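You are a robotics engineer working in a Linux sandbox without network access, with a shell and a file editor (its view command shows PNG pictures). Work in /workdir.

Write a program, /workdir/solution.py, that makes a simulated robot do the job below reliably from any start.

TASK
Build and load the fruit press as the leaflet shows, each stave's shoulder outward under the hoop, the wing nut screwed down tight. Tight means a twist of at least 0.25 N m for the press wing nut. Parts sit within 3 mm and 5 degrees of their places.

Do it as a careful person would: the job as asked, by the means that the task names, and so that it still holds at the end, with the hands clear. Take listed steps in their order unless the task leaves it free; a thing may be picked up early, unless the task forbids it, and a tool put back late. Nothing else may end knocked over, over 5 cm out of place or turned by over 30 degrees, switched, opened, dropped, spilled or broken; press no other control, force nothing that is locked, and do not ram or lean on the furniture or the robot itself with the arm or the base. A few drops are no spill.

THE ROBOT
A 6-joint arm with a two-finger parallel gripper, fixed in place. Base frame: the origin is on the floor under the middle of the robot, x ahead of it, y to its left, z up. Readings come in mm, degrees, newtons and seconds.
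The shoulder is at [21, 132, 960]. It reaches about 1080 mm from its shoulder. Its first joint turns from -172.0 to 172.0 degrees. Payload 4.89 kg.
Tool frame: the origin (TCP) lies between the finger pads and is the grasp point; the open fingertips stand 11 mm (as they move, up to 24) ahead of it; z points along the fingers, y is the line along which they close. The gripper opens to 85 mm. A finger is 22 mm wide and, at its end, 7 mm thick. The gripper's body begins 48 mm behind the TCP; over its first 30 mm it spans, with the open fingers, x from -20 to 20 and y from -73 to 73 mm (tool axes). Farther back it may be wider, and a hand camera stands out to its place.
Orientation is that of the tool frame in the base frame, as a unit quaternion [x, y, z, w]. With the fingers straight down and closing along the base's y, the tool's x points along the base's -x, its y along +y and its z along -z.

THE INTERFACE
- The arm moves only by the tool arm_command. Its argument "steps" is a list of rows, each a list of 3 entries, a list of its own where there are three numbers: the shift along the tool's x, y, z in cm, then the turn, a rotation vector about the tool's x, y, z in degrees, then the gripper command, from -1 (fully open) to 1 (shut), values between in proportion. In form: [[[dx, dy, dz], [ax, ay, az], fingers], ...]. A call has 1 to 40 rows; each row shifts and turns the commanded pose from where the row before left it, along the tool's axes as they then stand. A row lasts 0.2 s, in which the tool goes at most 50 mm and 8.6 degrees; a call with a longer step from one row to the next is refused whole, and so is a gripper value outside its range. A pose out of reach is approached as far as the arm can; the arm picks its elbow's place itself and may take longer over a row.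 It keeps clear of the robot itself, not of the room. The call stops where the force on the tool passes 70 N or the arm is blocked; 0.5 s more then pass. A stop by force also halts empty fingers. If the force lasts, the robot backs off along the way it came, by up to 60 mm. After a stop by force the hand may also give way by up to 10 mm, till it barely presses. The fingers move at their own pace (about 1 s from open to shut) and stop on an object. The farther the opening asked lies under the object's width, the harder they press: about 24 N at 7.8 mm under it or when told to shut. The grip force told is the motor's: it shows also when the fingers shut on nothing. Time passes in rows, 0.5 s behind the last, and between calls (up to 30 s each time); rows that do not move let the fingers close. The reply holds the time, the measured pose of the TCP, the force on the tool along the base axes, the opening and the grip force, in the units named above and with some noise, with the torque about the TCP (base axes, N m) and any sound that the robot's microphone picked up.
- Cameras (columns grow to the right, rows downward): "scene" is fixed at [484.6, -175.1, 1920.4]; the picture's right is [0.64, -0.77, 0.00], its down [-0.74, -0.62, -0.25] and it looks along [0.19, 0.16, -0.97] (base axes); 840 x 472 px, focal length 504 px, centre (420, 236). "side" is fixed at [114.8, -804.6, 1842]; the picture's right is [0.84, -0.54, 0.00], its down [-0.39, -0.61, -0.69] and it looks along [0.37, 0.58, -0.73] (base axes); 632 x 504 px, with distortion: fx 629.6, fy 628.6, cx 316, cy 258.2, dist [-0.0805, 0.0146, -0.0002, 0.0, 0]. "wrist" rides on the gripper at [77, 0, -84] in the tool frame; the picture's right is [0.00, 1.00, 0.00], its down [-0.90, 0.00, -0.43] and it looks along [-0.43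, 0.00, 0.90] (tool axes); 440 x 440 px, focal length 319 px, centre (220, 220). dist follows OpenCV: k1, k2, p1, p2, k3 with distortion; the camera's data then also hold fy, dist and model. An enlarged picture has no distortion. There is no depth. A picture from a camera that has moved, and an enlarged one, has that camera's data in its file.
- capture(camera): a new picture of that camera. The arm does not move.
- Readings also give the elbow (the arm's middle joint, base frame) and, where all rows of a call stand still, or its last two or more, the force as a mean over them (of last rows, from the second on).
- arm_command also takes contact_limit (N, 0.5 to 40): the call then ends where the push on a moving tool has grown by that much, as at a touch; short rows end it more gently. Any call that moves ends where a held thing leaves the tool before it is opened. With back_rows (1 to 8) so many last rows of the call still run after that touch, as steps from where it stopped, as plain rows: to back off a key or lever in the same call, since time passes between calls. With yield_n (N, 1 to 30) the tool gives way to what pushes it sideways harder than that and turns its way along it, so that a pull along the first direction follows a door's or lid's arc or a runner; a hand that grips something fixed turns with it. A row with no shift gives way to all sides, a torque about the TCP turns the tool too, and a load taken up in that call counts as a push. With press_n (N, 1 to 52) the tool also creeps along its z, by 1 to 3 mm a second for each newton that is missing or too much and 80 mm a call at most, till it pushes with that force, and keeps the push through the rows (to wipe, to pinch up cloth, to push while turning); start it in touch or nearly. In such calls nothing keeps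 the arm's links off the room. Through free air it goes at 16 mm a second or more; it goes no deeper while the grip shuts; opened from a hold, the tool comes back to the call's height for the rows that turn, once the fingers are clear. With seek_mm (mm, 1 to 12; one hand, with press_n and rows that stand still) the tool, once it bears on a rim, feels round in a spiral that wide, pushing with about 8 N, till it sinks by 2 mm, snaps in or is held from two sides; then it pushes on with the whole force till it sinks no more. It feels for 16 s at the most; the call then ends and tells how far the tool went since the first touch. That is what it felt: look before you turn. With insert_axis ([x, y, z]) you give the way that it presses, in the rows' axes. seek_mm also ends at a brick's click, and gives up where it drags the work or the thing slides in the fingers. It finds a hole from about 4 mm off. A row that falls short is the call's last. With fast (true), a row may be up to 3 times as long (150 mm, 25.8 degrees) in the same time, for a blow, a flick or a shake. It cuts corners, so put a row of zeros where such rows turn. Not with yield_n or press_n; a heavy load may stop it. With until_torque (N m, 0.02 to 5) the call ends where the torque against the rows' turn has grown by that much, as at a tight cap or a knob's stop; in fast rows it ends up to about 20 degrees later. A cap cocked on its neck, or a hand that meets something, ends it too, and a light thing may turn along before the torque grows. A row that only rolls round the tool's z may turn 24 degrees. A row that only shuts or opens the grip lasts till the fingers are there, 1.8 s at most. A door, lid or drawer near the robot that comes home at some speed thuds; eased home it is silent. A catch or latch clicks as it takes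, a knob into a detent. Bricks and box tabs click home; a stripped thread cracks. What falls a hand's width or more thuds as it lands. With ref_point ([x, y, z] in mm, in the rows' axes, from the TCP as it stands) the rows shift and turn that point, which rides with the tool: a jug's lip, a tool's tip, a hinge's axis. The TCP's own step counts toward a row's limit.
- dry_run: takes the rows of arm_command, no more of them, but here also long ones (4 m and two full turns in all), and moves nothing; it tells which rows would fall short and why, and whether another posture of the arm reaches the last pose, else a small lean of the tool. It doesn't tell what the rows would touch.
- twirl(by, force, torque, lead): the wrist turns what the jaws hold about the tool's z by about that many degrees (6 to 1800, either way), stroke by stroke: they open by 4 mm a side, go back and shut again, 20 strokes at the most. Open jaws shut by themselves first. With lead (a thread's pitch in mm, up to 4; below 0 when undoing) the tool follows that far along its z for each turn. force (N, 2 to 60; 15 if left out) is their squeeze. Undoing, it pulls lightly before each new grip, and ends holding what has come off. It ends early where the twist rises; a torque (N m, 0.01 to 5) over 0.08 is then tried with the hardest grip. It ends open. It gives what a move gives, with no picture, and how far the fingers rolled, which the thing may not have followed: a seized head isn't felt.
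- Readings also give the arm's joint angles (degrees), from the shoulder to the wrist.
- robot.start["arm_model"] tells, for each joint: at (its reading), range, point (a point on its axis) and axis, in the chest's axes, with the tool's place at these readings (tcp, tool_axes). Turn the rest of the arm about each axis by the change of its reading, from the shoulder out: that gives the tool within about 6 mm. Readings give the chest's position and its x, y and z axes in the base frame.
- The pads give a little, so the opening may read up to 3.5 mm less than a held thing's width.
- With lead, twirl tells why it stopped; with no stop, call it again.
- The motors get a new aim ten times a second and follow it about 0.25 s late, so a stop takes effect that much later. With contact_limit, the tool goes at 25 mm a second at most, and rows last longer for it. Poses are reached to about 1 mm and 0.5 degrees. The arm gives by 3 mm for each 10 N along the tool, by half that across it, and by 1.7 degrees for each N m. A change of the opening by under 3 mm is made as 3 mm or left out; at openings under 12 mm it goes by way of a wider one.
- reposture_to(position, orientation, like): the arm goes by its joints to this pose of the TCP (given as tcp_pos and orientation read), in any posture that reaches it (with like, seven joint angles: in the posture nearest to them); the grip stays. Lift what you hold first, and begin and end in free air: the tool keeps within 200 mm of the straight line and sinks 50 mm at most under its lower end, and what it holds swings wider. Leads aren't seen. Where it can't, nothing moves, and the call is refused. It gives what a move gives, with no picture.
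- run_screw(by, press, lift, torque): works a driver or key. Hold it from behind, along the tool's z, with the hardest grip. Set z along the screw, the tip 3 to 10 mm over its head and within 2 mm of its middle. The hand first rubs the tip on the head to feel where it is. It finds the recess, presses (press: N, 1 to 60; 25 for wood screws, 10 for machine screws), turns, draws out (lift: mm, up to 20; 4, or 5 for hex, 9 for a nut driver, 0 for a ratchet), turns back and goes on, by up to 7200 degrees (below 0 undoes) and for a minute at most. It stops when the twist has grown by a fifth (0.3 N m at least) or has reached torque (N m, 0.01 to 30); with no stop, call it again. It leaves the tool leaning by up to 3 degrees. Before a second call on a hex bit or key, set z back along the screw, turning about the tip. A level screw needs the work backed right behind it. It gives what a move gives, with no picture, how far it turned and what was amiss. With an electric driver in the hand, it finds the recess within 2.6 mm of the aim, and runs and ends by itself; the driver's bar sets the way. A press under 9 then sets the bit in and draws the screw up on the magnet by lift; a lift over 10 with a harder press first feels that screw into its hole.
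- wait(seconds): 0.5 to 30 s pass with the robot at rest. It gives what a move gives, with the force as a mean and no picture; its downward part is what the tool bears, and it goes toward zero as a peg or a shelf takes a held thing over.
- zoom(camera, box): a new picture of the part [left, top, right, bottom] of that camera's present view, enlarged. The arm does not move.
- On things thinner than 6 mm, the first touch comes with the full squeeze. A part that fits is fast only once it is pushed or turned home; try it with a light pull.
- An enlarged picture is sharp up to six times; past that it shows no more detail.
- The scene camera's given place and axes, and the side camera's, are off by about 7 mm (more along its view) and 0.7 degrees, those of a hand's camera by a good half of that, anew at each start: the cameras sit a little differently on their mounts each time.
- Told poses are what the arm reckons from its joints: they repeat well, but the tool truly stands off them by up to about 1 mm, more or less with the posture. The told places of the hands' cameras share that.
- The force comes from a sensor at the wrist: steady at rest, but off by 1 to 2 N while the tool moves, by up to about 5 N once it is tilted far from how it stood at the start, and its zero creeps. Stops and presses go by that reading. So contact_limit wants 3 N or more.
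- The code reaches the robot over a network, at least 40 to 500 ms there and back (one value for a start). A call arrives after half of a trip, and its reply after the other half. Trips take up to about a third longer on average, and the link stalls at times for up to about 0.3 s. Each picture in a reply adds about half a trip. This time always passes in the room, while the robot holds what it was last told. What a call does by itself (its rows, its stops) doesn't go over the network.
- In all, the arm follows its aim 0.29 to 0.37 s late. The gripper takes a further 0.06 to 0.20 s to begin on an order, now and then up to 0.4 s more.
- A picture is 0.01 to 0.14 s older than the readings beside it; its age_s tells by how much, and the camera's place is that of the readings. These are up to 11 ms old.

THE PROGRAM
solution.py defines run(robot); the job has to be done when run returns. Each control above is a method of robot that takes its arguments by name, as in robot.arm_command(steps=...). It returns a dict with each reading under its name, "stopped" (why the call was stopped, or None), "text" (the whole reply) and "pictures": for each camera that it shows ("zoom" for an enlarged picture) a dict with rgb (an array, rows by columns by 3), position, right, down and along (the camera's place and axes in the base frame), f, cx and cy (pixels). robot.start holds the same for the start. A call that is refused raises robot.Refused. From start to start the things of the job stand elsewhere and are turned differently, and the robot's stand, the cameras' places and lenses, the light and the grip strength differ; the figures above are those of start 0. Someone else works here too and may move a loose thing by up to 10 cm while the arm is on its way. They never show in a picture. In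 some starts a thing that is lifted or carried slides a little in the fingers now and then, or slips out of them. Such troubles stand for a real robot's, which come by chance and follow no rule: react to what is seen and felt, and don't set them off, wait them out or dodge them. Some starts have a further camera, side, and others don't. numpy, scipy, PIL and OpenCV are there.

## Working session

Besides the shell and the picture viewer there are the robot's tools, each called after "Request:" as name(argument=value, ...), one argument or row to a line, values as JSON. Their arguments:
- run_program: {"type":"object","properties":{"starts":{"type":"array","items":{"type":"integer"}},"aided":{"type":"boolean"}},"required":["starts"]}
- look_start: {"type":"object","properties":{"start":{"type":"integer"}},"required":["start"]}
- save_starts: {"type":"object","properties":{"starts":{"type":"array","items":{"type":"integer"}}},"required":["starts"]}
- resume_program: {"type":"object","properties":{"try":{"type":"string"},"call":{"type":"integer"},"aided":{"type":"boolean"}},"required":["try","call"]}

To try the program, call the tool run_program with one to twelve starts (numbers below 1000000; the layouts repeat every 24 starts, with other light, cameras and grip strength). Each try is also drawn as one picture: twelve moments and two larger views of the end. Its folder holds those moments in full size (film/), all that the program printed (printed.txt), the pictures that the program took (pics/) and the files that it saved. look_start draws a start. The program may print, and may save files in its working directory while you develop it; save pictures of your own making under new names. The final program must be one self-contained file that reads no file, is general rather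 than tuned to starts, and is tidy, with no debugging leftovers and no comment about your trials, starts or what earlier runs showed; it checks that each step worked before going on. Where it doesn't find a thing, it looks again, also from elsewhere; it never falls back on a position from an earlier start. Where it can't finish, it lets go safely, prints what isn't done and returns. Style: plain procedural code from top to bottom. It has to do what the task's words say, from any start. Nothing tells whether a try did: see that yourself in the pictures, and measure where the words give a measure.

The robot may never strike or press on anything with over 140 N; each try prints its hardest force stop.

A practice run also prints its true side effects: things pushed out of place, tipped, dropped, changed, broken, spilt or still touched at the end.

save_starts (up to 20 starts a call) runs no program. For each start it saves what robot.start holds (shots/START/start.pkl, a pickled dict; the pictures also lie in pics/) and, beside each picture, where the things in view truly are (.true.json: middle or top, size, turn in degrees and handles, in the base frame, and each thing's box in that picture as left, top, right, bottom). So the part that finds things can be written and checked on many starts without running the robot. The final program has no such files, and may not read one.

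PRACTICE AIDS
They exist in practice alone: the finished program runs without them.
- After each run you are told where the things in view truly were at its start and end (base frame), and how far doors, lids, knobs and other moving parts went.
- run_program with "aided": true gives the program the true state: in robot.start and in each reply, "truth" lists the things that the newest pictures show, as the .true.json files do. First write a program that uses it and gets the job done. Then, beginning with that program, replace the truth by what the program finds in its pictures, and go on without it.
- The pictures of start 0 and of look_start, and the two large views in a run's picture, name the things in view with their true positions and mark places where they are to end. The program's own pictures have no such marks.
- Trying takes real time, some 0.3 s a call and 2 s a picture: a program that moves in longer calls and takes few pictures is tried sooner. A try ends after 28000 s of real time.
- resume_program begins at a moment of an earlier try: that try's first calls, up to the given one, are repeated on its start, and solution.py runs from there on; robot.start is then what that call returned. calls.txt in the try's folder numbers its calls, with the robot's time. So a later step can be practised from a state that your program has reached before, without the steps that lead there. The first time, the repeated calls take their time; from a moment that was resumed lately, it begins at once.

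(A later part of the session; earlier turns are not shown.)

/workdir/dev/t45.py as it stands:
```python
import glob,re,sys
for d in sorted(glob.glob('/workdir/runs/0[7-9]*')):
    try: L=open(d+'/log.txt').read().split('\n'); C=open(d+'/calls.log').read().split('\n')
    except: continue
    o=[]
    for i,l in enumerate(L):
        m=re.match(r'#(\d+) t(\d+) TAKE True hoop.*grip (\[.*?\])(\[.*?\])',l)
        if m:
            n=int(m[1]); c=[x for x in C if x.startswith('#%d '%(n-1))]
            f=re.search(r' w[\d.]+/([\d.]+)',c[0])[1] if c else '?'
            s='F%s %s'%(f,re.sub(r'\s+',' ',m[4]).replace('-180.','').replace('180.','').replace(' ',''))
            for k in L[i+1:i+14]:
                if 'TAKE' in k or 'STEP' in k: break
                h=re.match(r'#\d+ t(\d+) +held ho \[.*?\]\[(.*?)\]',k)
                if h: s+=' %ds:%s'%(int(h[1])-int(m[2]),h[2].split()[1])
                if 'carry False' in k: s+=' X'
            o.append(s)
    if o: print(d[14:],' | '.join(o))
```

Request:
run_program(
  starts=[126,127,128,129,130,131,132,133,134,135],
)

```text
start 126: the program ran to its end; ended at 1494 s after 575 calls; force stops 0; side effects: none; picture: runs/071_start126/film.png
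truly, at the start (base frame, mm): oak stave middle [775.0, 474.0, 792.0], turned 14.0 degrees; oak stave middle [651.0, -35.0, 792.0], turned 30.0 degrees; oak stave middle [670.0, 17.0, 792.0], turned -72.0 degrees; oak stave middle [824.0, 409.0, 792.0], turned -136.0 degrees; oak stave middle [920.0, 16.0, 792.0], turned -100.0 degrees; oak stave middle [994.0, 195.0, 792.0], turned 61.0 degrees; oak stave middle [979.0, 303.0, 792.0], turned -175.0 degrees; oak stave middle [963.0, 22.0, 792.0], turned -5.0 degrees; oak stave middle [855.0, 457.0, 792.0], turned -100.0 degrees; oak stave middle [642.0, 64.0, 792.0], turned -71.0 degrees; pulp bundle middle [743.0, 117.0, 771.0], turned -82.0 degrees; half-moon board middle [730.0, 285.0, 747.0], turned -90.0 degrees; pulp bundle middle [724.0, 209.0, 771.0], turned -91.0 degrees; half-moon board middle [721.0, 353.0, 747.0], turned -84.0 degrees; press block middle [676.0, -360.0, 751.0], turned 132.0 degrees; press block middle [644.0, -112.0, 751.0], turned 86.0 degrees
truly, at the end (base frame, mm): oak stave middle [773.0, -102.0, 835.0], turned -126.0 degrees; oak stave middle [848.0, 1.0, 834.0], turned 54.0 degrees; oak stave middle [871.0, -70.0, 834.0], turned -18.0 degrees; oak stave middle [749.0, -70.0, 834.0], turned -162.0 degrees; oak stave middle [871.0, -31.0, 834.0], turned 18.0 degrees; oak stave middle [810.0, 14.0, 835.0], turned 90.0 degrees; oak stave middle [749.0, -30.0, 834.0], turned 162.0 degrees; oak stave middle [848.0, -102.0, 835.0], turned -54.0 degrees; oak stave middle [773.0, 2.0, 834.0], turned 126.0 degrees; oak stave middle [810.0, -114.0, 835.0], turned -90.0 degrees; pulp bundle middle [810.0, -80.0, 813.0], turned -90.0 degrees; half-moon board middle [810.0, -81.0,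 851.0], turned -90.0 degrees; pulp bundle middle [810.0, -20.0, 813.0], turned 90.0 degrees; half-moon board middle [810.0, -19.0, 851.0], turned 91.0 degrees; press block middle [810.0, -71.0, 891.0], turned -180.0 degrees; press block middle [789.0, -50.0, 869.0], turned 90.0 degrees
The press is built and loaded, and its nut is tight.

start 127: the program ran to its end; ended at 2785 s after 961 calls; force stops 0; side effects: none; picture: runs/071_start127/film.png
truly, at the start (base frame, mm): oak stave middle [915.0, 236.0, 792.0], turned 91.0 degrees; oak stave middle [810.0, 60.0, 792.0], turned -82.0 degrees; oak stave middle [535.0, 244.0, 792.0], turned -13.0 degrees; oak stave middle [857.0, 37.0, 792.0], turned -170.0 degrees; oak stave middle [812.0, -97.0, 792.0], turned -64.0 degrees; oak stave middle [638.0, 119.0, 792.0], turned 31.0 degrees; oak stave middle [978.0, 269.0, 792.0], turned -32.0 degrees; oak stave middle [877.0, 122.0, 792.0], turned 51.0 degrees; oak stave middle [930.0, 385.0, 792.0], turned -152.0 degrees; oak stave middle [849.0, -20.0, 792.0], turned 32.0 degrees; pulp bundle middle [561.0, -57.0, 771.0], turned 162.0 degrees; half-moon board middle [606.0, 354.0, 747.0], turned 92.0 degrees; pulp bundle middle [619.0, 277.0, 771.0], turned 74.0 degrees; half-moon board middle [729.0, 475.0, 747.0], turned 17.0 degrees; press block middle [880.0, -423.0, 751.0], turned -40.0 degrees; press block middle [660.0, -523.0, 751.0], turned 98.0 degrees
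truly, at the end (base frame, mm): oak stave middle [673.0, -101.0, 835.0], turned -126.0 degrees; oak stave middle [771.0, -30.0, 834.0], turned 18.0 degrees; oak stave middle [673.0, 2.0, 834.0], turned 126.0 degrees; oak stave middle [748.0, 2.0, 835.0], turned 54.0 degrees; oak stave middle [747.0, -102.0, 835.0], turned -54.0 degrees; oak stave middle [710.0, -113.0, 835.0], turned -90.0 degrees; oak stave middle [650.0, -30.0, 834.0], turned 162.0 degrees; oak stave middle [710.0, 14.0, 835.0], turned 90.0 degrees; oak stave middle [649.0, -70.0, 835.0], turned -162.0 degrees; oak stave middle [771.0, -70.0, 834.0], turned -18.0 degrees; pulp bundle middle [710.0, -80.0, 813.0], turned -90.0 degrees; half-moon board middle [710.0, -79.0, 851.0], turned -90.0 degrees; pulp bundle middle [711.0, -20.0, 813.0], turned 89.0 degrees; half-moon board middle [710.0, -19.0, 851.0], turned 89.0 degrees; press block middle [731.0, -50.0, 869.0], turned -90.0 degrees; press block middle [710.0, -71.0, 891.0], turned 179.0 degrees
The press is built and loaded, and its nut is tight.

start 128: the program ran to its end; ended at 1440 s after 553 calls; force stops 0; side effects: none; picture: runs/071_start128/film.png
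truly, at the start (base frame, mm): oak stave middle [606.0, 322.0, 792.0], turned 74.0 degrees; oak stave middle [591.0, 142.0, 792.0], turned 156.0 degrees; oak stave middle [838.0, 28.0, 792.0], turned 179.0 degrees; oak stave middle [609.0, 59.0, 792.0], turned -22.0 degrees; oak stave middle [951.0, -82.0, 792.0], turned 116.0 degrees; oak stave middle [1013.0, 248.0, 792.0], turned 17.0 degrees; oak stave middle [608.0, 259.0, 792.0], turned 78.0 degrees; oak stave middle [739.0, 37.0, 792.0], turned -12.0 degrees; oak stave middle [861.0, 368.0, 792.0], turned -151.0 degrees; oak stave middle [777.0, -254.0, 792.0], turned 33.0 degrees; pulp bundle middle [926.0, 17.0, 771.0], turned 173.0 degrees; half-moon board middle [945.0, 184.0, 747.0], turned 3.0 degrees; pulp bundle middle [699.0, 94.0, 771.0], turned -93.0 degrees; half-moon board middle [678.0, 356.0, 747.0], turned 163.0 degrees; press block middle [914.0, -146.0, 751.0], turned 166.0 degrees; press block middle [663.0, -360.0, 751.0], turned -32.0 degrees
truly, at the end (base frame, mm): oak stave middle [797.0, -152.0, 834.0], turned -54.0 degrees; oak stave middle [699.0, -120.0, 834.0], turned -162.0 degrees; oak stave middle [723.0, -48.0, 835.0], turned 126.0 degrees; oak stave middle [699.0, -80.0, 834.0], turned 162.0 degrees; oak stave middle [821.0, -81.0, 834.0], turned 18.0 degrees; oak stave middle [760.0, -164.0, 834.0], turned -91.0 degrees; oak stave middle [821.0, -119.0, 834.0], turned -18.0 degrees; oak stave middle [760.0, -36.0, 834.0], turned 90.0 degrees; oak stave middle [722.0, -152.0, 834.0], turned -126.0 degrees; oak stave middle [798.0, -48.0, 834.0], turned 54.0 degrees; pulp bundle middle [760.0, -70.0, 813.0], turned 91.0 degrees; half-moon board middle [760.0, -69.0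, 851.0], turned 90.0 degrees; pulp bundle middle [760.0, -127.0, 813.0], turned -89.0 degrees; half-moon board middle [759.0, -130.0, 851.0], turned -90.0 degrees; press block middle [761.0, -79.0, 891.0], turned 179.0 degrees; press block middle [738.0, -101.0, 869.0], turned -90.0 degrees
The press is built and loaded, and its nut is tight.

start 129: the program ran to its end; ended at 2154 s after 762 calls; force stops 0; side effects: none; picture: runs/071_start129/film.png
truly, at the start (base frame, mm): oak stave middle [889.0, 62.0, 792.0], turned -167.0 degrees; oak stave middle [921.0, 443.0, 792.0], turned 165.0 degrees; oak stave middle [642.0, 364.0, 792.0], turned -138.0 degrees; oak stave middle [801.0, 57.0, 792.0], turned -98.0 degrees; oak stave middle [833.0, 432.0, 792.0], turned -79.0 degrees; oak stave middle [918.0, 155.0, 792.0], turned -52.0 degrees; oak stave middle [743.0, 87.0, 792.0], turned -52.0 degrees; oak stave middle [921.0, 300.0, 792.0], turned -136.0 degrees; oak stave middle [609.0, -69.0, 792.0], turned -94.0 degrees; oak stave middle [907.0, 19.0, 792.0], turned 71.0 degrees; pulp bundle middle [629.0, 89.0, 771.0], turned -7.0 degrees; half-moon board middle [647.0, 287.0, 747.0], turned -73.0 degrees; pulp bundle middle [621.0, 190.0, 771.0], turned -85.0 degrees; half-moon board middle [715.0, 445.0, 747.0], turned 99.0 degrees; press block middle [847.0, -200.0, 751.0], turned 120.0 degrees; press block middle [586.0, -203.0, 751.0], turned -113.0 degrees
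truly, at the end (base frame, mm): oak stave middle [760.0, -114.0, 834.0], turned -90.0 degrees; oak stave middle [699.0, -70.0, 835.0], turned -162.0 degrees; oak stave middle [722.0, 2.0, 834.0], turned 126.0 degrees; oak stave middle [798.0, 2.0, 834.0], turned 54.0 degrees; oak stave middle [699.0, -30.0, 834.0], turned 162.0 degrees; oak stave middle [797.0, -102.0, 834.0], turned -54.0 degrees; oak stave middle [723.0, -102.0, 834.0], turned -126.0 degrees; oak stave middle [760.0, 14.0, 834.0], turned 90.0 degrees; oak stave middle [821.0, -30.0, 834.0], turned 18.0 degrees; oak stave middle [821.0, -70.0, 834.0], turned -18.0 degrees; pulp bundle middle [760.0, -20.0, 813.0], turned 90.0 degrees; half-moon board middle [760.0, -19.0, 851.0], turned 90.0 degrees; pulp bundle middle [760.0, -79.0, 813.0], turned -91.0 degrees; half-moon board middle [759.0, -81.0, 851.0], turned -90.0 degrees; press block middle [780.0, -49.0, 869.0], turned 90.0 degrees; press block middle [738.0, -50.0, 869.0], turned -90.0 degrees
The press is built and loaded, and its nut is tight.

start 130: the program ran to its end; ended at 1605 s after 585 calls; force stops 0; side effects: none; picture: runs/071_start130/film.png
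truly, at the start (base frame, mm): oak stave middle [846.0, 494.0, 792.0], turned 25.0 degrees; oak stave middle [893.0, 431.0, 792.0], turned -163.0 degrees; oak stave middle [801.0, 211.0, 792.0], turned -21.0 degrees; oak stave middle [792.0, 495.0, 792.0], turned 99.0 degrees; oak stave middle [769.0, 148.0, 792.0], turned -13.0 degrees; oak stave middle [770.0, 450.0, 792.0], turned -153.0 degrees; oak stave middle [789.0, 390.0, 792.0], turned 57.0 degrees; oak stave middle [789.0, 279.0, 792.0], turned 107.0 degrees; oak stave middle [1004.0, 394.0, 792.0], turned 157.0 degrees; oak stave middle [962.0, 296.0, 792.0], turned -178.0 degrees; pulp bundle middle [669.0, 28.0, 771.0], turned -2.0 degrees; half-moon board middle [701.0, 339.0, 747.0], turned 81.0 degrees; pulp bundle middle [713.0, 226.0, 771.0], turned 12.0 degrees; half-moon board middle [666.0, 464.0, 747.0], turned 120.0 degrees; press block middle [752.0, -179.0, 751.0], turned 99.0 degrees; press block middle [941.0, -93.0, 751.0], turned 177.0 degrees
truly, at the end (base frame, mm): oak stave middle [810.0, -64.0, 835.0], turned -90.0 degrees; oak stave middle [772.0, -51.0, 834.0], turned -125.0 degrees; oak stave middle [847.0, 52.0, 834.0], turned 54.0 degrees; oak stave middle [749.0, -20.0, 834.0], turned -162.0 degrees; oak stave middle [810.0, 64.0, 835.0], turned 90.0 degrees; oak stave middle [772.0, 52.0, 834.0], turned 126.0 degrees; oak stave middle [870.0, -20.0, 834.0], turned -18.0 degrees; oak stave middle [871.0, 20.0, 834.0], turned 18.0 degrees; oak stave middle [848.0, -52.0, 835.0], turned -54.0 degrees; oak stave middle [749.0, 20.0, 834.0], turned 163.0 degrees; pulp bundle middle [810.0, -29.0, 813.0], turned -90.0 degrees; half-moon board middle [810.0, 32.0, 851.0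], turned 90.0 degrees; pulp bundle middle [810.0, 30.0, 813.0], turned 90.0 degrees; half-moon board middle [809.0, -30.0, 851.0], turned -90.0 degrees; press block middle [789.0, -1.0, 869.0], turned 90.0 degrees; press block middle [810.0, 21.0, 891.0], turned 180.0 degrees
The press is built and loaded, and its nut is tight.

start 131: the program ran to its end; ended at 1784 s after 620 calls; force stops 0; side effects: none; picture: runs/071_start131/film.png
truly, at the start (base frame, mm): oak stave middle [822.0, 157.0, 792.0], turned 35.0 degrees; oak stave middle [580.0, 243.0, 792.0], turned -22.0 degrees; oak stave middle [883.0, 60.0, 792.0], turned 121.0 degrees; oak stave middle [960.0, 394.0, 792.0], turned -173.0 degrees; oak stave middle [625.0, -120.0, 792.0], turned 88.0 degrees; oak stave middle [660.0, 478.0, 792.0], turned 115.0 degrees; oak stave middle [947.0, 89.0, 792.0], turned -52.0 degrees; oak stave middle [729.0, 488.0, 792.0], turned -30.0 degrees; oak stave middle [731.0, 373.0, 792.0], turned -23.0 degrees; oak stave middle [751.0, 136.0, 792.0], turned -122.0 degrees; pulp bundle middle [617.0, 81.0, 771.0], turned -123.0 degrees; half-moon board middle [690.0, 305.0, 747.0], turned -81.0 degrees; pulp bundle middle [678.0, 207.0, 771.0], turned -117.0 degrees; half-moon board middle [645.0, 377.0, 747.0], turned -92.0 degrees; press block middle [944.0, -32.0, 751.0], turned -148.0 degrees; press block middle [637.0, -376.0, 751.0], turned 108.0 degrees
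truly, at the end (base frame, mm): oak stave middle [798.0, 51.0, 834.0], turned 54.0 degrees; oak stave middle [699.0, -20.0, 834.0], turned -162.0 degrees; oak stave middle [760.0, 64.0, 835.0], turned 90.0 degrees; oak stave middle [798.0, -52.0, 834.0], turned -54.0 degrees; oak stave middle [699.0, 19.0, 834.0], turned 162.0 degrees; oak stave middle [760.0, -65.0, 835.0], turned -90.0 degrees; oak stave middle [821.0, 20.0, 834.0], turned 18.0 degrees; oak stave middle [722.0, -52.0, 834.0], turned -126.0 degrees; oak stave middle [821.0, -20.0, 834.0], turned -18.0 degrees; oak stave middle [722.0, 52.0, 835.0], turned 126.0 degrees; pulp bundle middle [761.0, -30.0, 813.0], turned -90.0 degrees; half-moon board middle [760.0, -31.0, 851.0], turned -90.0 degrees; pulp bundle middle [759.0, 29.0, 813.0], turned 89.0 degrees; half-moon board middle [758.0, 30.0, 851.0], turned 91.0 degrees; press block middle [781.0, 0.0, 869.0], turned -91.0 degrees; press block middle [737.0, -1.0, 869.0], turned 90.0 degrees
The press is built and loaded, and its nut is tight.

start 132: the program ran to its end; ended at 1483 s after 550 calls; force stops 0; side effects: none; picture: runs/071_start132/film.png
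truly, at the start (base frame, mm): oak stave middle [928.0, 227.0, 792.0], turned -127.0 degrees; oak stave middle [637.0, 289.0, 792.0], turned -16.0 degrees; oak stave middle [787.0, 370.0, 792.0], turned -173.0 degrees; oak stave middle [868.0, 30.0, 792.0], turned -77.0 degrees; oak stave middle [558.0, -254.0, 792.0], turned 155.0 degrees; oak stave middle [875.0, 306.0, 792.0], turned -113.0 degrees; oak stave middle [846.0, -80.0, 792.0], turned -17.0 degrees; oak stave middle [780.0, -54.0, 792.0], turned 104.0 degrees; oak stave middle [850.0, 217.0, 792.0], turned 34.0 degrees; oak stave middle [820.0, 282.0, 792.0], turned 32.0 degrees; pulp bundle middle [582.0, -74.0, 771.0], turned -152.0 degrees; half-moon board middle [650.0, 193.0, 747.0], turned 69.0 degrees; pulp bundle middle [641.0, 53.0, 771.0], turned 60.0 degrees; half-moon board middle [625.0, 368.0, 747.0], turned 66.0 degrees; press block middle [707.0, -571.0, 751.0], turned 171.0 degrees; press block middle [596.0, -660.0, 751.0], turned -148.0 degrees
truly, at the end (base frame, mm): oak stave middle [649.0, -131.0, 834.0], turned 162.0 degrees; oak stave middle [748.0, -202.0, 834.0], turned -54.0 degrees; oak stave middle [673.0, -202.0, 834.0], turned -126.0 degrees; oak stave middle [771.0, -130.0, 834.0], turned 18.0 degrees; oak stave middle [673.0, -98.0, 835.0], turned 126.0 degrees; oak stave middle [649.0, -170.0, 834.0], turned -162.0 degrees; oak stave middle [748.0, -98.0, 834.0], turned 54.0 degrees; oak stave middle [710.0, -86.0, 835.0], turned 90.0 degrees; oak stave middle [771.0, -170.0, 834.0], turned -18.0 degrees; oak stave middle [710.0, -214.0, 835.0], turned -90.0 degrees; pulp bundle middle [710.0, -121.0, 813.0], turned 90.0 degrees; half-moon board middle [710.0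, -118.0, 851.0], turned 91.0 degrees; pulp bundle middle [709.0, -179.0, 813.0], turned -90.0 degrees; half-moon board middle [709.0, -180.0, 851.0], turned -90.0 degrees; press block middle [711.0, -172.0, 891.0], turned -180.0 degrees; press block middle [710.0, -129.0, 891.0], turned -180.0 degrees
The press is built and loaded, and its nut is tight.

start 133: the program ran to its end; ended at 1485 s after 556 calls; force stops 0; side effects: none; picture: runs/071_start133/film.png
truly, at the start (base frame, mm): oak stave middle [817.0, 291.0, 792.0], turned 15.0 degrees; oak stave middle [626.0, 423.0, 792.0], turned -109.0 degrees; oak stave middle [827.0, -102.0, 792.0], turned -122.0 degrees; oak stave middle [785.0, -2.0, 792.0], turned 117.0 degrees; oak stave middle [839.0, -14.0, 792.0], turned -173.0 degrees; oak stave middle [821.0, 68.0, 792.0], turned -172.0 degrees; oak stave middle [847.0, 214.0, 792.0], turned 115.0 degrees; oak stave middle [482.0, 296.0, 792.0], turned 8.0 degrees; oak stave middle [693.0, 359.0, 792.0], turned 74.0 degrees; oak stave middle [723.0, 26.0, 792.0], turned 69.0 degrees; pulp bundle middle [474.0, 180.0, 771.0], turned -174.0 degrees; half-moon board middle [590.0, 205.0, 747.0], turned -70.0 degrees; pulp bundle middle [588.0, 43.0, 771.0], turned -140.0 degrees; half-moon board middle [565.0, 314.0, 747.0], turned -80.0 degrees; press block middle [716.0, -261.0, 751.0], turned -90.0 degrees; press block middle [522.0, -445.0, 751.0], turned -98.0 degrees
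truly, at the end (base frame, mm): oak stave middle [698.0, -152.0, 834.0], turned -54.0 degrees; oak stave middle [622.0, -151.0, 835.0], turned -126.0 degrees; oak stave middle [720.0, -80.0, 835.0], turned 18.0 degrees; oak stave middle [660.0, -36.0, 834.0], turned 90.0 degrees; oak stave middle [623.0, -48.0, 834.0], turned 126.0 degrees; oak stave middle [599.0, -80.0, 834.0], turned 162.0 degrees; oak stave middle [721.0, -120.0, 834.0], turned -18.0 degrees; oak stave middle [599.0, -119.0, 834.0], turned -162.0 degrees; oak stave middle [660.0, -164.0, 834.0], turned -90.0 degrees; oak stave middle [698.0, -48.0, 834.0], turned 54.0 degrees; pulp bundle middle [660.0, -130.0, 813.0], turned -90.0 degrees; half-moon board middle [661.0, -69.0, 851.0], turned 90.0 degrees; pulp bundle middle [660.0, -70.0, 813.0], turned 91.0 degrees; half-moon board middle [661.0, -131.0, 851.0], turned -90.0 degrees; press block middle [681.0, -100.0, 869.0], turned -90.0 degrees; press block middle [659.0, -121.0, 891.0], turned 0.0 degrees
The press is built and loaded, and its nut is tight.

start 134: the program ran to its end; ended at 1369 s after 535 calls; force stops 0; side effects: none; picture: runs/071_start134/film.png
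truly, at the start (base frame, mm): oak stave middle [655.0, -631.0, 792.0], turned 122.0 degrees; oak stave middle [326.0, -340.0, 792.0], turned 164.0 degrees; oak stave middle [329.0, -477.0, 792.0], turned 167.0 degrees; oak stave middle [148.0, -593.0, 792.0], turned 74.0 degrees; oak stave middle [509.0, -323.0, 792.0], turned -109.0 degrees; oak stave middle [593.0, -567.0, 792.0], turned -48.0 degrees; oak stave middle [514.0, -716.0, 792.0], turned -79.0 degrees; oak stave middle [413.0, -705.0, 792.0], turned 23.0 degrees; oak stave middle [677.0, -485.0, 792.0], turned -15.0 degrees; oak stave middle [374.0, -520.0, 792.0], turned -25.0 degrees; pulp bundle middle [453.0, -658.0, 771.0], turned -139.0 degrees; half-moon board middle [453.0, -355.0, 747.0], turned -126.0 degrees; pulp bundle middle [398.0, -408.0, 771.0], turned 51.0 degrees; half-moon board middle [496.0, -219.0, 747.0], turned -57.0 degrees; press block middle [-83.0, -797.0, 751.0], turned -58.0 degrees; press block middle [-165.0, -920.0, 751.0], turned 48.0 degrees
truly, at the end (base frame, mm): oak stave middle [233.0, -614.0, 835.0], turned 153.0 degrees; oak stave middle [261.0, -586.0, 834.0], turned 117.0 degrees; oak stave middle [300.0, -580.0, 834.0], turned 81.0 degrees; oak stave middle [335.0, -598.0, 834.0], turned 45.0 degrees; oak stave middle [227.0, -654.0, 835.0], turned -171.0 degrees; oak stave middle [281.0, -706.0, 835.0], turned -99.0 degrees; oak stave middle [319.0, -700.0, 834.0], turned -63.0 degrees; oak stave middle [353.0, -634.0, 835.0], turned 9.0 degrees; oak stave middle [245.0, -688.0, 835.0], turned -135.0 degrees; oak stave middle [347.0, -672.0, 834.0], turned -27.0 degrees; pulp bundle middle [271.0, -665.0, 813.0], turned -135.0 degrees; half-moon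 board middle [312.0, -621.0, 851.0], turned 45.0 degrees; pulp bundle middle [311.0, -622.0, 813.0], turned 45.0 degrees; half-moon board middle [268.0, -664.0, 851.0], turned -135.0 degrees; press block middle [305.0, -657.0, 869.0], turned 45.0 degrees; press block middle [306.0, -629.0, 891.0], turned 135.0 degrees
The press is built and loaded, and its nut is tight.

start 135: the program ran to its end; ended at 1531 s after 568 calls; force stops 0; side effects: none; picture: runs/071_start135/film.png
truly, at the start (base frame, mm): oak stave middle [856.0, 77.0, 792.0], turned 98.0 degrees; oak stave middle [658.0, 91.0, 792.0], turned -111.0 degrees; oak stave middle [806.0, 247.0, 792.0], turned -35.0 degrees; oak stave middle [1006.0, -16.0, 792.0], turned -26.0 degrees; oak stave middle [640.0, 279.0, 792.0], turned -158.0 degrees; oak stave middle [812.0, 397.0, 792.0], turned 28.0 degrees; oak stave middle [660.0, 418.0, 792.0], turned 147.0 degrees; oak stave middle [797.0, 196.0, 792.0], turned 84.0 degrees; oak stave middle [726.0, 429.0, 792.0], turned -151.0 degrees; oak stave middle [945.0, -87.0, 792.0], turned -121.0 degrees; pulp bundle middle [754.0, 123.0, 771.0], turned -96.0 degrees; half-moon board middle [723.0, 271.0, 747.0], turned -90.0 degrees; pulp bundle middle [715.0, 193.0, 771.0], turned -95.0 degrees; half-moon board middle [728.0, 340.0, 747.0], turned -83.0 degrees; press block middle [738.0, -421.0, 751.0], turned 123.0 degrees; press block middle [794.0, -226.0, 751.0], turned -173.0 degrees
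truly, at the end (base frame, mm): oak stave middle [810.0, 14.0, 835.0], turned 90.0 degrees; oak stave middle [773.0, 2.0, 834.0], turned 126.0 degrees; oak stave middle [848.0, -102.0, 835.0], turned -54.0 degrees; oak stave middle [871.0, -31.0, 834.0], turned 18.0 degrees; oak stave middle [750.0, -30.0, 834.0], turned 162.0 degrees; oak stave middle [810.0, -114.0, 835.0], turned -90.0 degrees; oak stave middle [772.0, -102.0, 834.0], turned -126.0 degrees; oak stave middle [871.0, -69.0, 834.0], turned -18.0 degrees; oak stave middle [749.0, -69.0, 834.0], turned -162.0 degrees; oak stave middle [848.0, 2.0, 834.0], turned 54.0 degrees; pulp bundle middle [810.0, -20.0, 813.0], turned 90.0 degrees; half-moon board middle [809.0, -80.0, 851.0], turned -93.0 degrees; pulp bundle middle [811.0, -80.0, 813.0], turned -89.0 degrees; half-moon board middle [811.0, -19.0, 851.0], turned 90.0 degrees; press block middle [810.0, -71.0, 891.0], turned 180.0 degrees; press block middle [790.0, -50.0, 869.0], turned -90.0 degrees
The press is built and loaded, and its nut is tight.
```

```bash
cd /workdir; python dev/t45.py >/dev/null; sed -i 's/0\[3-6\]\*/0[7-9]*/' dev/t45.py; python dev/t45.py | cut -c1-150; for s in 126 128 130 131 132 133 134 135; do echo "== $s"; ./lg 071_start$s 'False|!!|SLID |put_aside|drag|push_in|tighten|let_tip' 140 | head -12; done
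```

```text
070_start122 F19.6 [-0.0.] 29s:0. | F0.0 [-0.-15.] 26s:0. | F19.7 [-0.0.] 28s:0. | F0.0 [-0.-15.] 26s:0. | F19.1 [-0.0.] 29s:0. | F19.3 [-15.] 28s:0.
071_start126 F29.7 [-0.-15.] 26s:0.
071_start127 F23.0 [-15.] X 27s:-23.2 66s:-3.4 | F23.1 [0.] X 22s:-40.5 49s:0. | F22.4 [-15.] X 26s:-22.2 65s:-7. | F22.9 [0.] X 23s:-24.4 34s:-7.2
071_start128 F36.4 [-0.-15.] 23s:0.
071_start129 F30.0 [0.-15.] 26s:0.
071_start130 F26.8 [-0.-15.] 27s:0.
071_start131 F31.7 [-15.] 25s:0.
071_start132 F28.9 [-15.] 27s:0.
071_start133 F22.5 [-0.-15.] 26s:0.
071_start134 F40.6 [0.] 21s:0.
071_start135 F31.1 [-15.] 26s:0.
== 126
#79 TAKE False pulp bundle [725. 207.8 740.6][-90.9 -0. -0.] s0.87 grip [-0.3 25. 67.3][-90. -15. -180.] w40 o62 c7.0 -> 0 w 62.0
#94 !! stopped in row 22: the held thing left the tool; the commanded pose is now the measured one [784.2, 89.9, 882.2] w 0.0
#96 carry False 1.8s [776. 102. 828.]
#348 !! stopped in row 40: the held thing left the tool; the commanded pose is now the measured one [696.3, -134.6, 915.3] w 0.0
#350 carry False 1.4s [655. -93. 893.]
[945.1 0.05][944.2 0.05][943.0 0.06][941.6 0.04][940.4 0.05][939.6 0.03][938.8 0.05][937.8 0.02][936.6 0.03][935.5 -0.04][935.1 -0.32]#572 t
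== 128
#267 lower False [-0.2 0.1 15.]
#271 lower False [-1.2 -0.1 17.6]
#275 lower False [-0.2 0.2 16.9]
#279 lower False [0.3 0.6 16.4]
#283 lower False [1.1 -1. 12.9]
[945.8 0.09][945.5 0.08][944.8 0.08][944.2 0.08][943.6 0.08][942.9 0.07][941.6 0.07][940.0 0.05][938.8 0.00][938.3 0.07][937.7 -0.13]#537 ti
[937.7 -0.25]#550 tighten True 937.5 0.44
== 130
#68 CHECK False pulp bundle [1.1 -1.2 0.4][0.1 0.2 0.3] s0.90 
#255 borne False st 0.45 held
#262 put_aside stave [734.6 184.2 742.2][-0. 0. -0.] s0.50
[946.6 0.07][945.9 0.08][944.9 0.08][943.9 0.09][942.4 0.08][941.2 0.08][940.3 0.09][939.6 0.07][938.7 0.07][937.3 0.04][935.6 -0.05]#582 ti
== 131
#68 CHECK False pulp bundle [1.7 -0.5 0.2][-0.3 0.4 -0.3] s0.91 
#144 !! stopped in row 10: the held thing left the tool; the commanded pose is now the measured one [624.7, 324.6, 826.2] w 12.8
#146 carry False 1.1s [606. 355. 819.]
#174 CHECK False board [-1. 2.4 -1.2][0.8 0.2 -0.2] s0.80 
#317 lower False [0.5 -0.4 18.]
#321 lower False [0.5 -0.6 17.6]
#325 lower False [0.2 -0.2 17.7]
#329 lower False [-0.1 -0.5 17.2]
#333 lower False [-0. -0.2 17.7]
#337 lower False [0.1 0.8 17.6]
#346 put_aside stave [728.9 -190. 740.][0.1 -0.1 0.1] s0.50
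[948.3 0.06][947.1 0.04][946.5 0.05][945.3 0.06][945.2 0.07][943.7 0.07][942.3 0.06][940.8 0.04][939.5 0.08][938.1 0.08][937.3 -0.18]#617 ti
== 132
#69 CHECK False pulp bundle [-1.3 2. -0.6][2.6 0.9 0.5] s0.94 
#392 !! stopped in row 16: the held thing left the tool; the commanded pose is now the measured one [837.8, -262.0, 859.0] w 0.0
#394 carry False 1.1s [841. -313. 787.]
[945.2 0.03][944.4 0.04][942.8 0.02][942.7 0.03][941.1 0.03][940.7 0.02][939.8 0.05][938.8 0.03][937.4 0.03][936.0 0.01][935.1 -0.25]#547 ti
== 133
#100 TAKE False board [590. 204.4 740.2][-70.1 0. 0.] s0.89 grip [-0.7 24.9 25.8][-90. -15. -180.] w43 o65 c6.2 -> 1 w 65.2
[944.0 0.04][943.6 0.04][943.0 0.04][941.7 0.06][941.3 0.04][940.8 0.05][939.8 0.05][938.6 0.04][936.9 0.03][935.7 0.06][934.8 -0.07]#553 ti
== 134
#89 CHECK False pulp bundle [1.6 -0.7 0.1][-0.8 0.5 0.1] s0.96 
[944.5 0.07][943.0 0.07][942.3 0.05][941.9 0.05][941.2 0.07][940.1 0.05][938.8 0.05][938.0 0.04][937.6 -0.01][936.9 0.05][935.8 -0.19]#532 t
== 135
[947.6 0.04][946.7 0.05][945.3 0.04][944.3 0.06][943.2 0.06][941.5 0.04][940.3 0.04][939.9 0.05][938.9 0.05][937.9 0.04][936.8 -0.07]#557 ti
[936.9 -0.34]#565 tighten True 936.9 0.49
```

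```bash
cd /workdir; for s in 127 129; do echo "== $s"; ./lg 071_start$s 'False|!!|SLID |put_aside|drag|push_in|tighten|let_tip|STEP|make_way|survey' 150 | head -60; done
```

```text
== 127
#47 survey 18s  ba65 sp0 le53 ra81 bo75 bo93 pu86 pu73 st87 st75 st81 st83 st85 st90 st79 st84 st91 st88 bl83 bl89 bl79 bl84 wi90 ho53
#69 CHECK False pulp bundle [1.1 0.3 1.3][0. -0.3 -1.] s0.38 
#92 CHECK False pulp bundle [0.7 -0.6 1.][0.3 -0.7 -0.5] s0.47 
#136 STEP the pulp bundles True
#147 TAKE False board [605. 354.3 740.1][92.3 -0. -0.] s0.90 grip [-0.7 -24.9 25.8][90. -15. 180.] w43 o65 c6.5 -> 0 w 65.4
#168 CHECK False board [-0.9 4.7 -0.2][5.4 0.6 0.2] s0.75 
#216 survey 10s  ba65 sp0 le53 ra81 st86 st91 st82 st85 st84 st86 st86 st82 st89 st90 bl93 bl87 bl85 bl80 wi89 ho55 bo92
#245 CHECK False board [-1.1 2.7 0.1][3.5 0.3 0.1] s0.75 
#253 make_way 2s board [712.8 -79. 844.1][-86.6 -0. 0.] s0.69 True
#288 STEP the boards True
#447 make_way 1s stave [929.1 385.8 740.][-150.2 0. -0.] s0.87 True
#485 STEP the staves True
#497 carry False 0.7s [709. 30. 956.]
#499 borne False ho 0.15 held
#507 put_aside hoop [800. -263.5 732.2][-179.6 0.5 0.5] s0.50
#515 CHECK False stave [1.3 -0. 1.1][-0.9 -4.3 -0.4] s0.77 
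#515 CHECK False stave [1.4 -0.2 1.3][0.4 -4.3 -0.4] s0.77 
#515 CHECK False stave [1.3 0.8 1.2][-1.1 -4.3 0.3] s0.74 
#581 STEP the staves True
#593 carry False 0.8s [680. -209. 1014.]
#595 borne False ho 0.33 held
#602 put_aside hoop [800. -262.2 759.5][45.3 -19.1 0.5] s0.50
#627 carry False 0.9s [710. 30. 954.]
#629 borne False ho 0.18 held
#633 borne False ho 0.44 held
#637 put_aside hoop [800. -264.2 743.3][-179.9 0.2 -0.4] s0.50
#645 CHECK False stave [0.3 -0.2 0.7][-1.2 -2.6 -0.1] s0.73 
#645 CHECK False stave [1.6 1. 1.2][0.2 -3.9 0.8] s0.78 
#645 CHECK False stave [1.5 0.1 1.5][1. -4.4 0.] s0.80 
#712 STEP the staves True
#724 carry False 0.8s [711. -155. 958.]
#726 borne False ho 0.35 held
#737 STEP the hoop True
#783 STEP the lower blocks True
#794 !! stopped in row 7: the held thing left the tool; the commanded pose is now the measured one [694.2, -481.7, 785.9] w 0.0
#796 carry False 1.1s [681. -525. 784.]
#847 STEP the upper blocks True
[949.4 0.04][948.4 0.05][947.4 0.06][946.1 0.05][944.5 0.05][943.3 0.08][942.1 0.07][941.1 0.07][939.8 0.06][938.1 0.05][936.6 -0.21]#941 tighten Fals
[935.6 -0.21]#958 tighten True 935.8 0.43
#960 STEP the wing nut True
== 129
#47 survey 16s  ba62 sp0 le77 ra82 pu96 pu88 bo95 bo91 st88 st88 st90 st87 st89 st82 st86 st88 st89 st95 bl83 bl91 bl90 bl85 wi90 ho61
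#58 !! stopped in row 7: the held thing left the tool; the commanded pose is now the measured one [654.3, 25.9, 862.0] w 0.0
#60 carry False 1.1s [641. 39. 827.]
#117 STEP the pulp bundles True
#139 CHECK False board [0.4 1.9 -1.1][0.2 0.4 0.] s0.78 
#174 TAKE False board [714.7 445.2 739.9][98.9 -0. -0.] s0.92 grip [-0.7 24.9 25.8][-90. -15. 180.] w43 o52 c10.6 -> 1 w 52.3
#200 STEP the boards True
#228 !! stopped in row 6: the held thing left the tool; the commanded pose is now the measured one [778.9, 95.6, 887.0] w 0.0
#230 carry False 1.2s [742. 88. 885.]
#256 !! stopped in row 16: the held thing left the tool; the commanded pose is now the measured one [844.4, 34.1, 918.3] w 0.0
#258 carry False 1.2s [832. 59. 916.]
#417 make_way 0s stave [837.1 43.8 752.][91.3 52.1 90.7] s0.77 False
#429 drag None stave [950.7 12.5 748.4][-99.3 -72.1 92.7] s0.79
#437 make_way 2s stave [891.7 66.8 746.6][-141.1 -90. -4.7] s0.86 True
#459 make_way 0s stave [762.1 508.9 745.3][-50.3 -88.6 84.6] s0.93 True
#498 make_way 1s stave [849. 24.5 746.5][175.8 90. -177.2] s0.89 True
#520 make_way 1s stave [716.9 486.3 746.5][34.6 90. 176.8] s0.83 True
#560 STEP the staves True
#581 STEP the hoop True
#623 STEP the lower blocks True
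#666 STEP the upper blocks True
[943.7 0.02][942.6 0.01][940.9 0.03][940.2 0.01][940.0 0.02][938.5 0.03][937.5 0.02][936.0 0.01][934.8 0.03][933.7 -0.05][934.0 -0.10]#759 tighten Tru
#761 STEP the wing nut True
```

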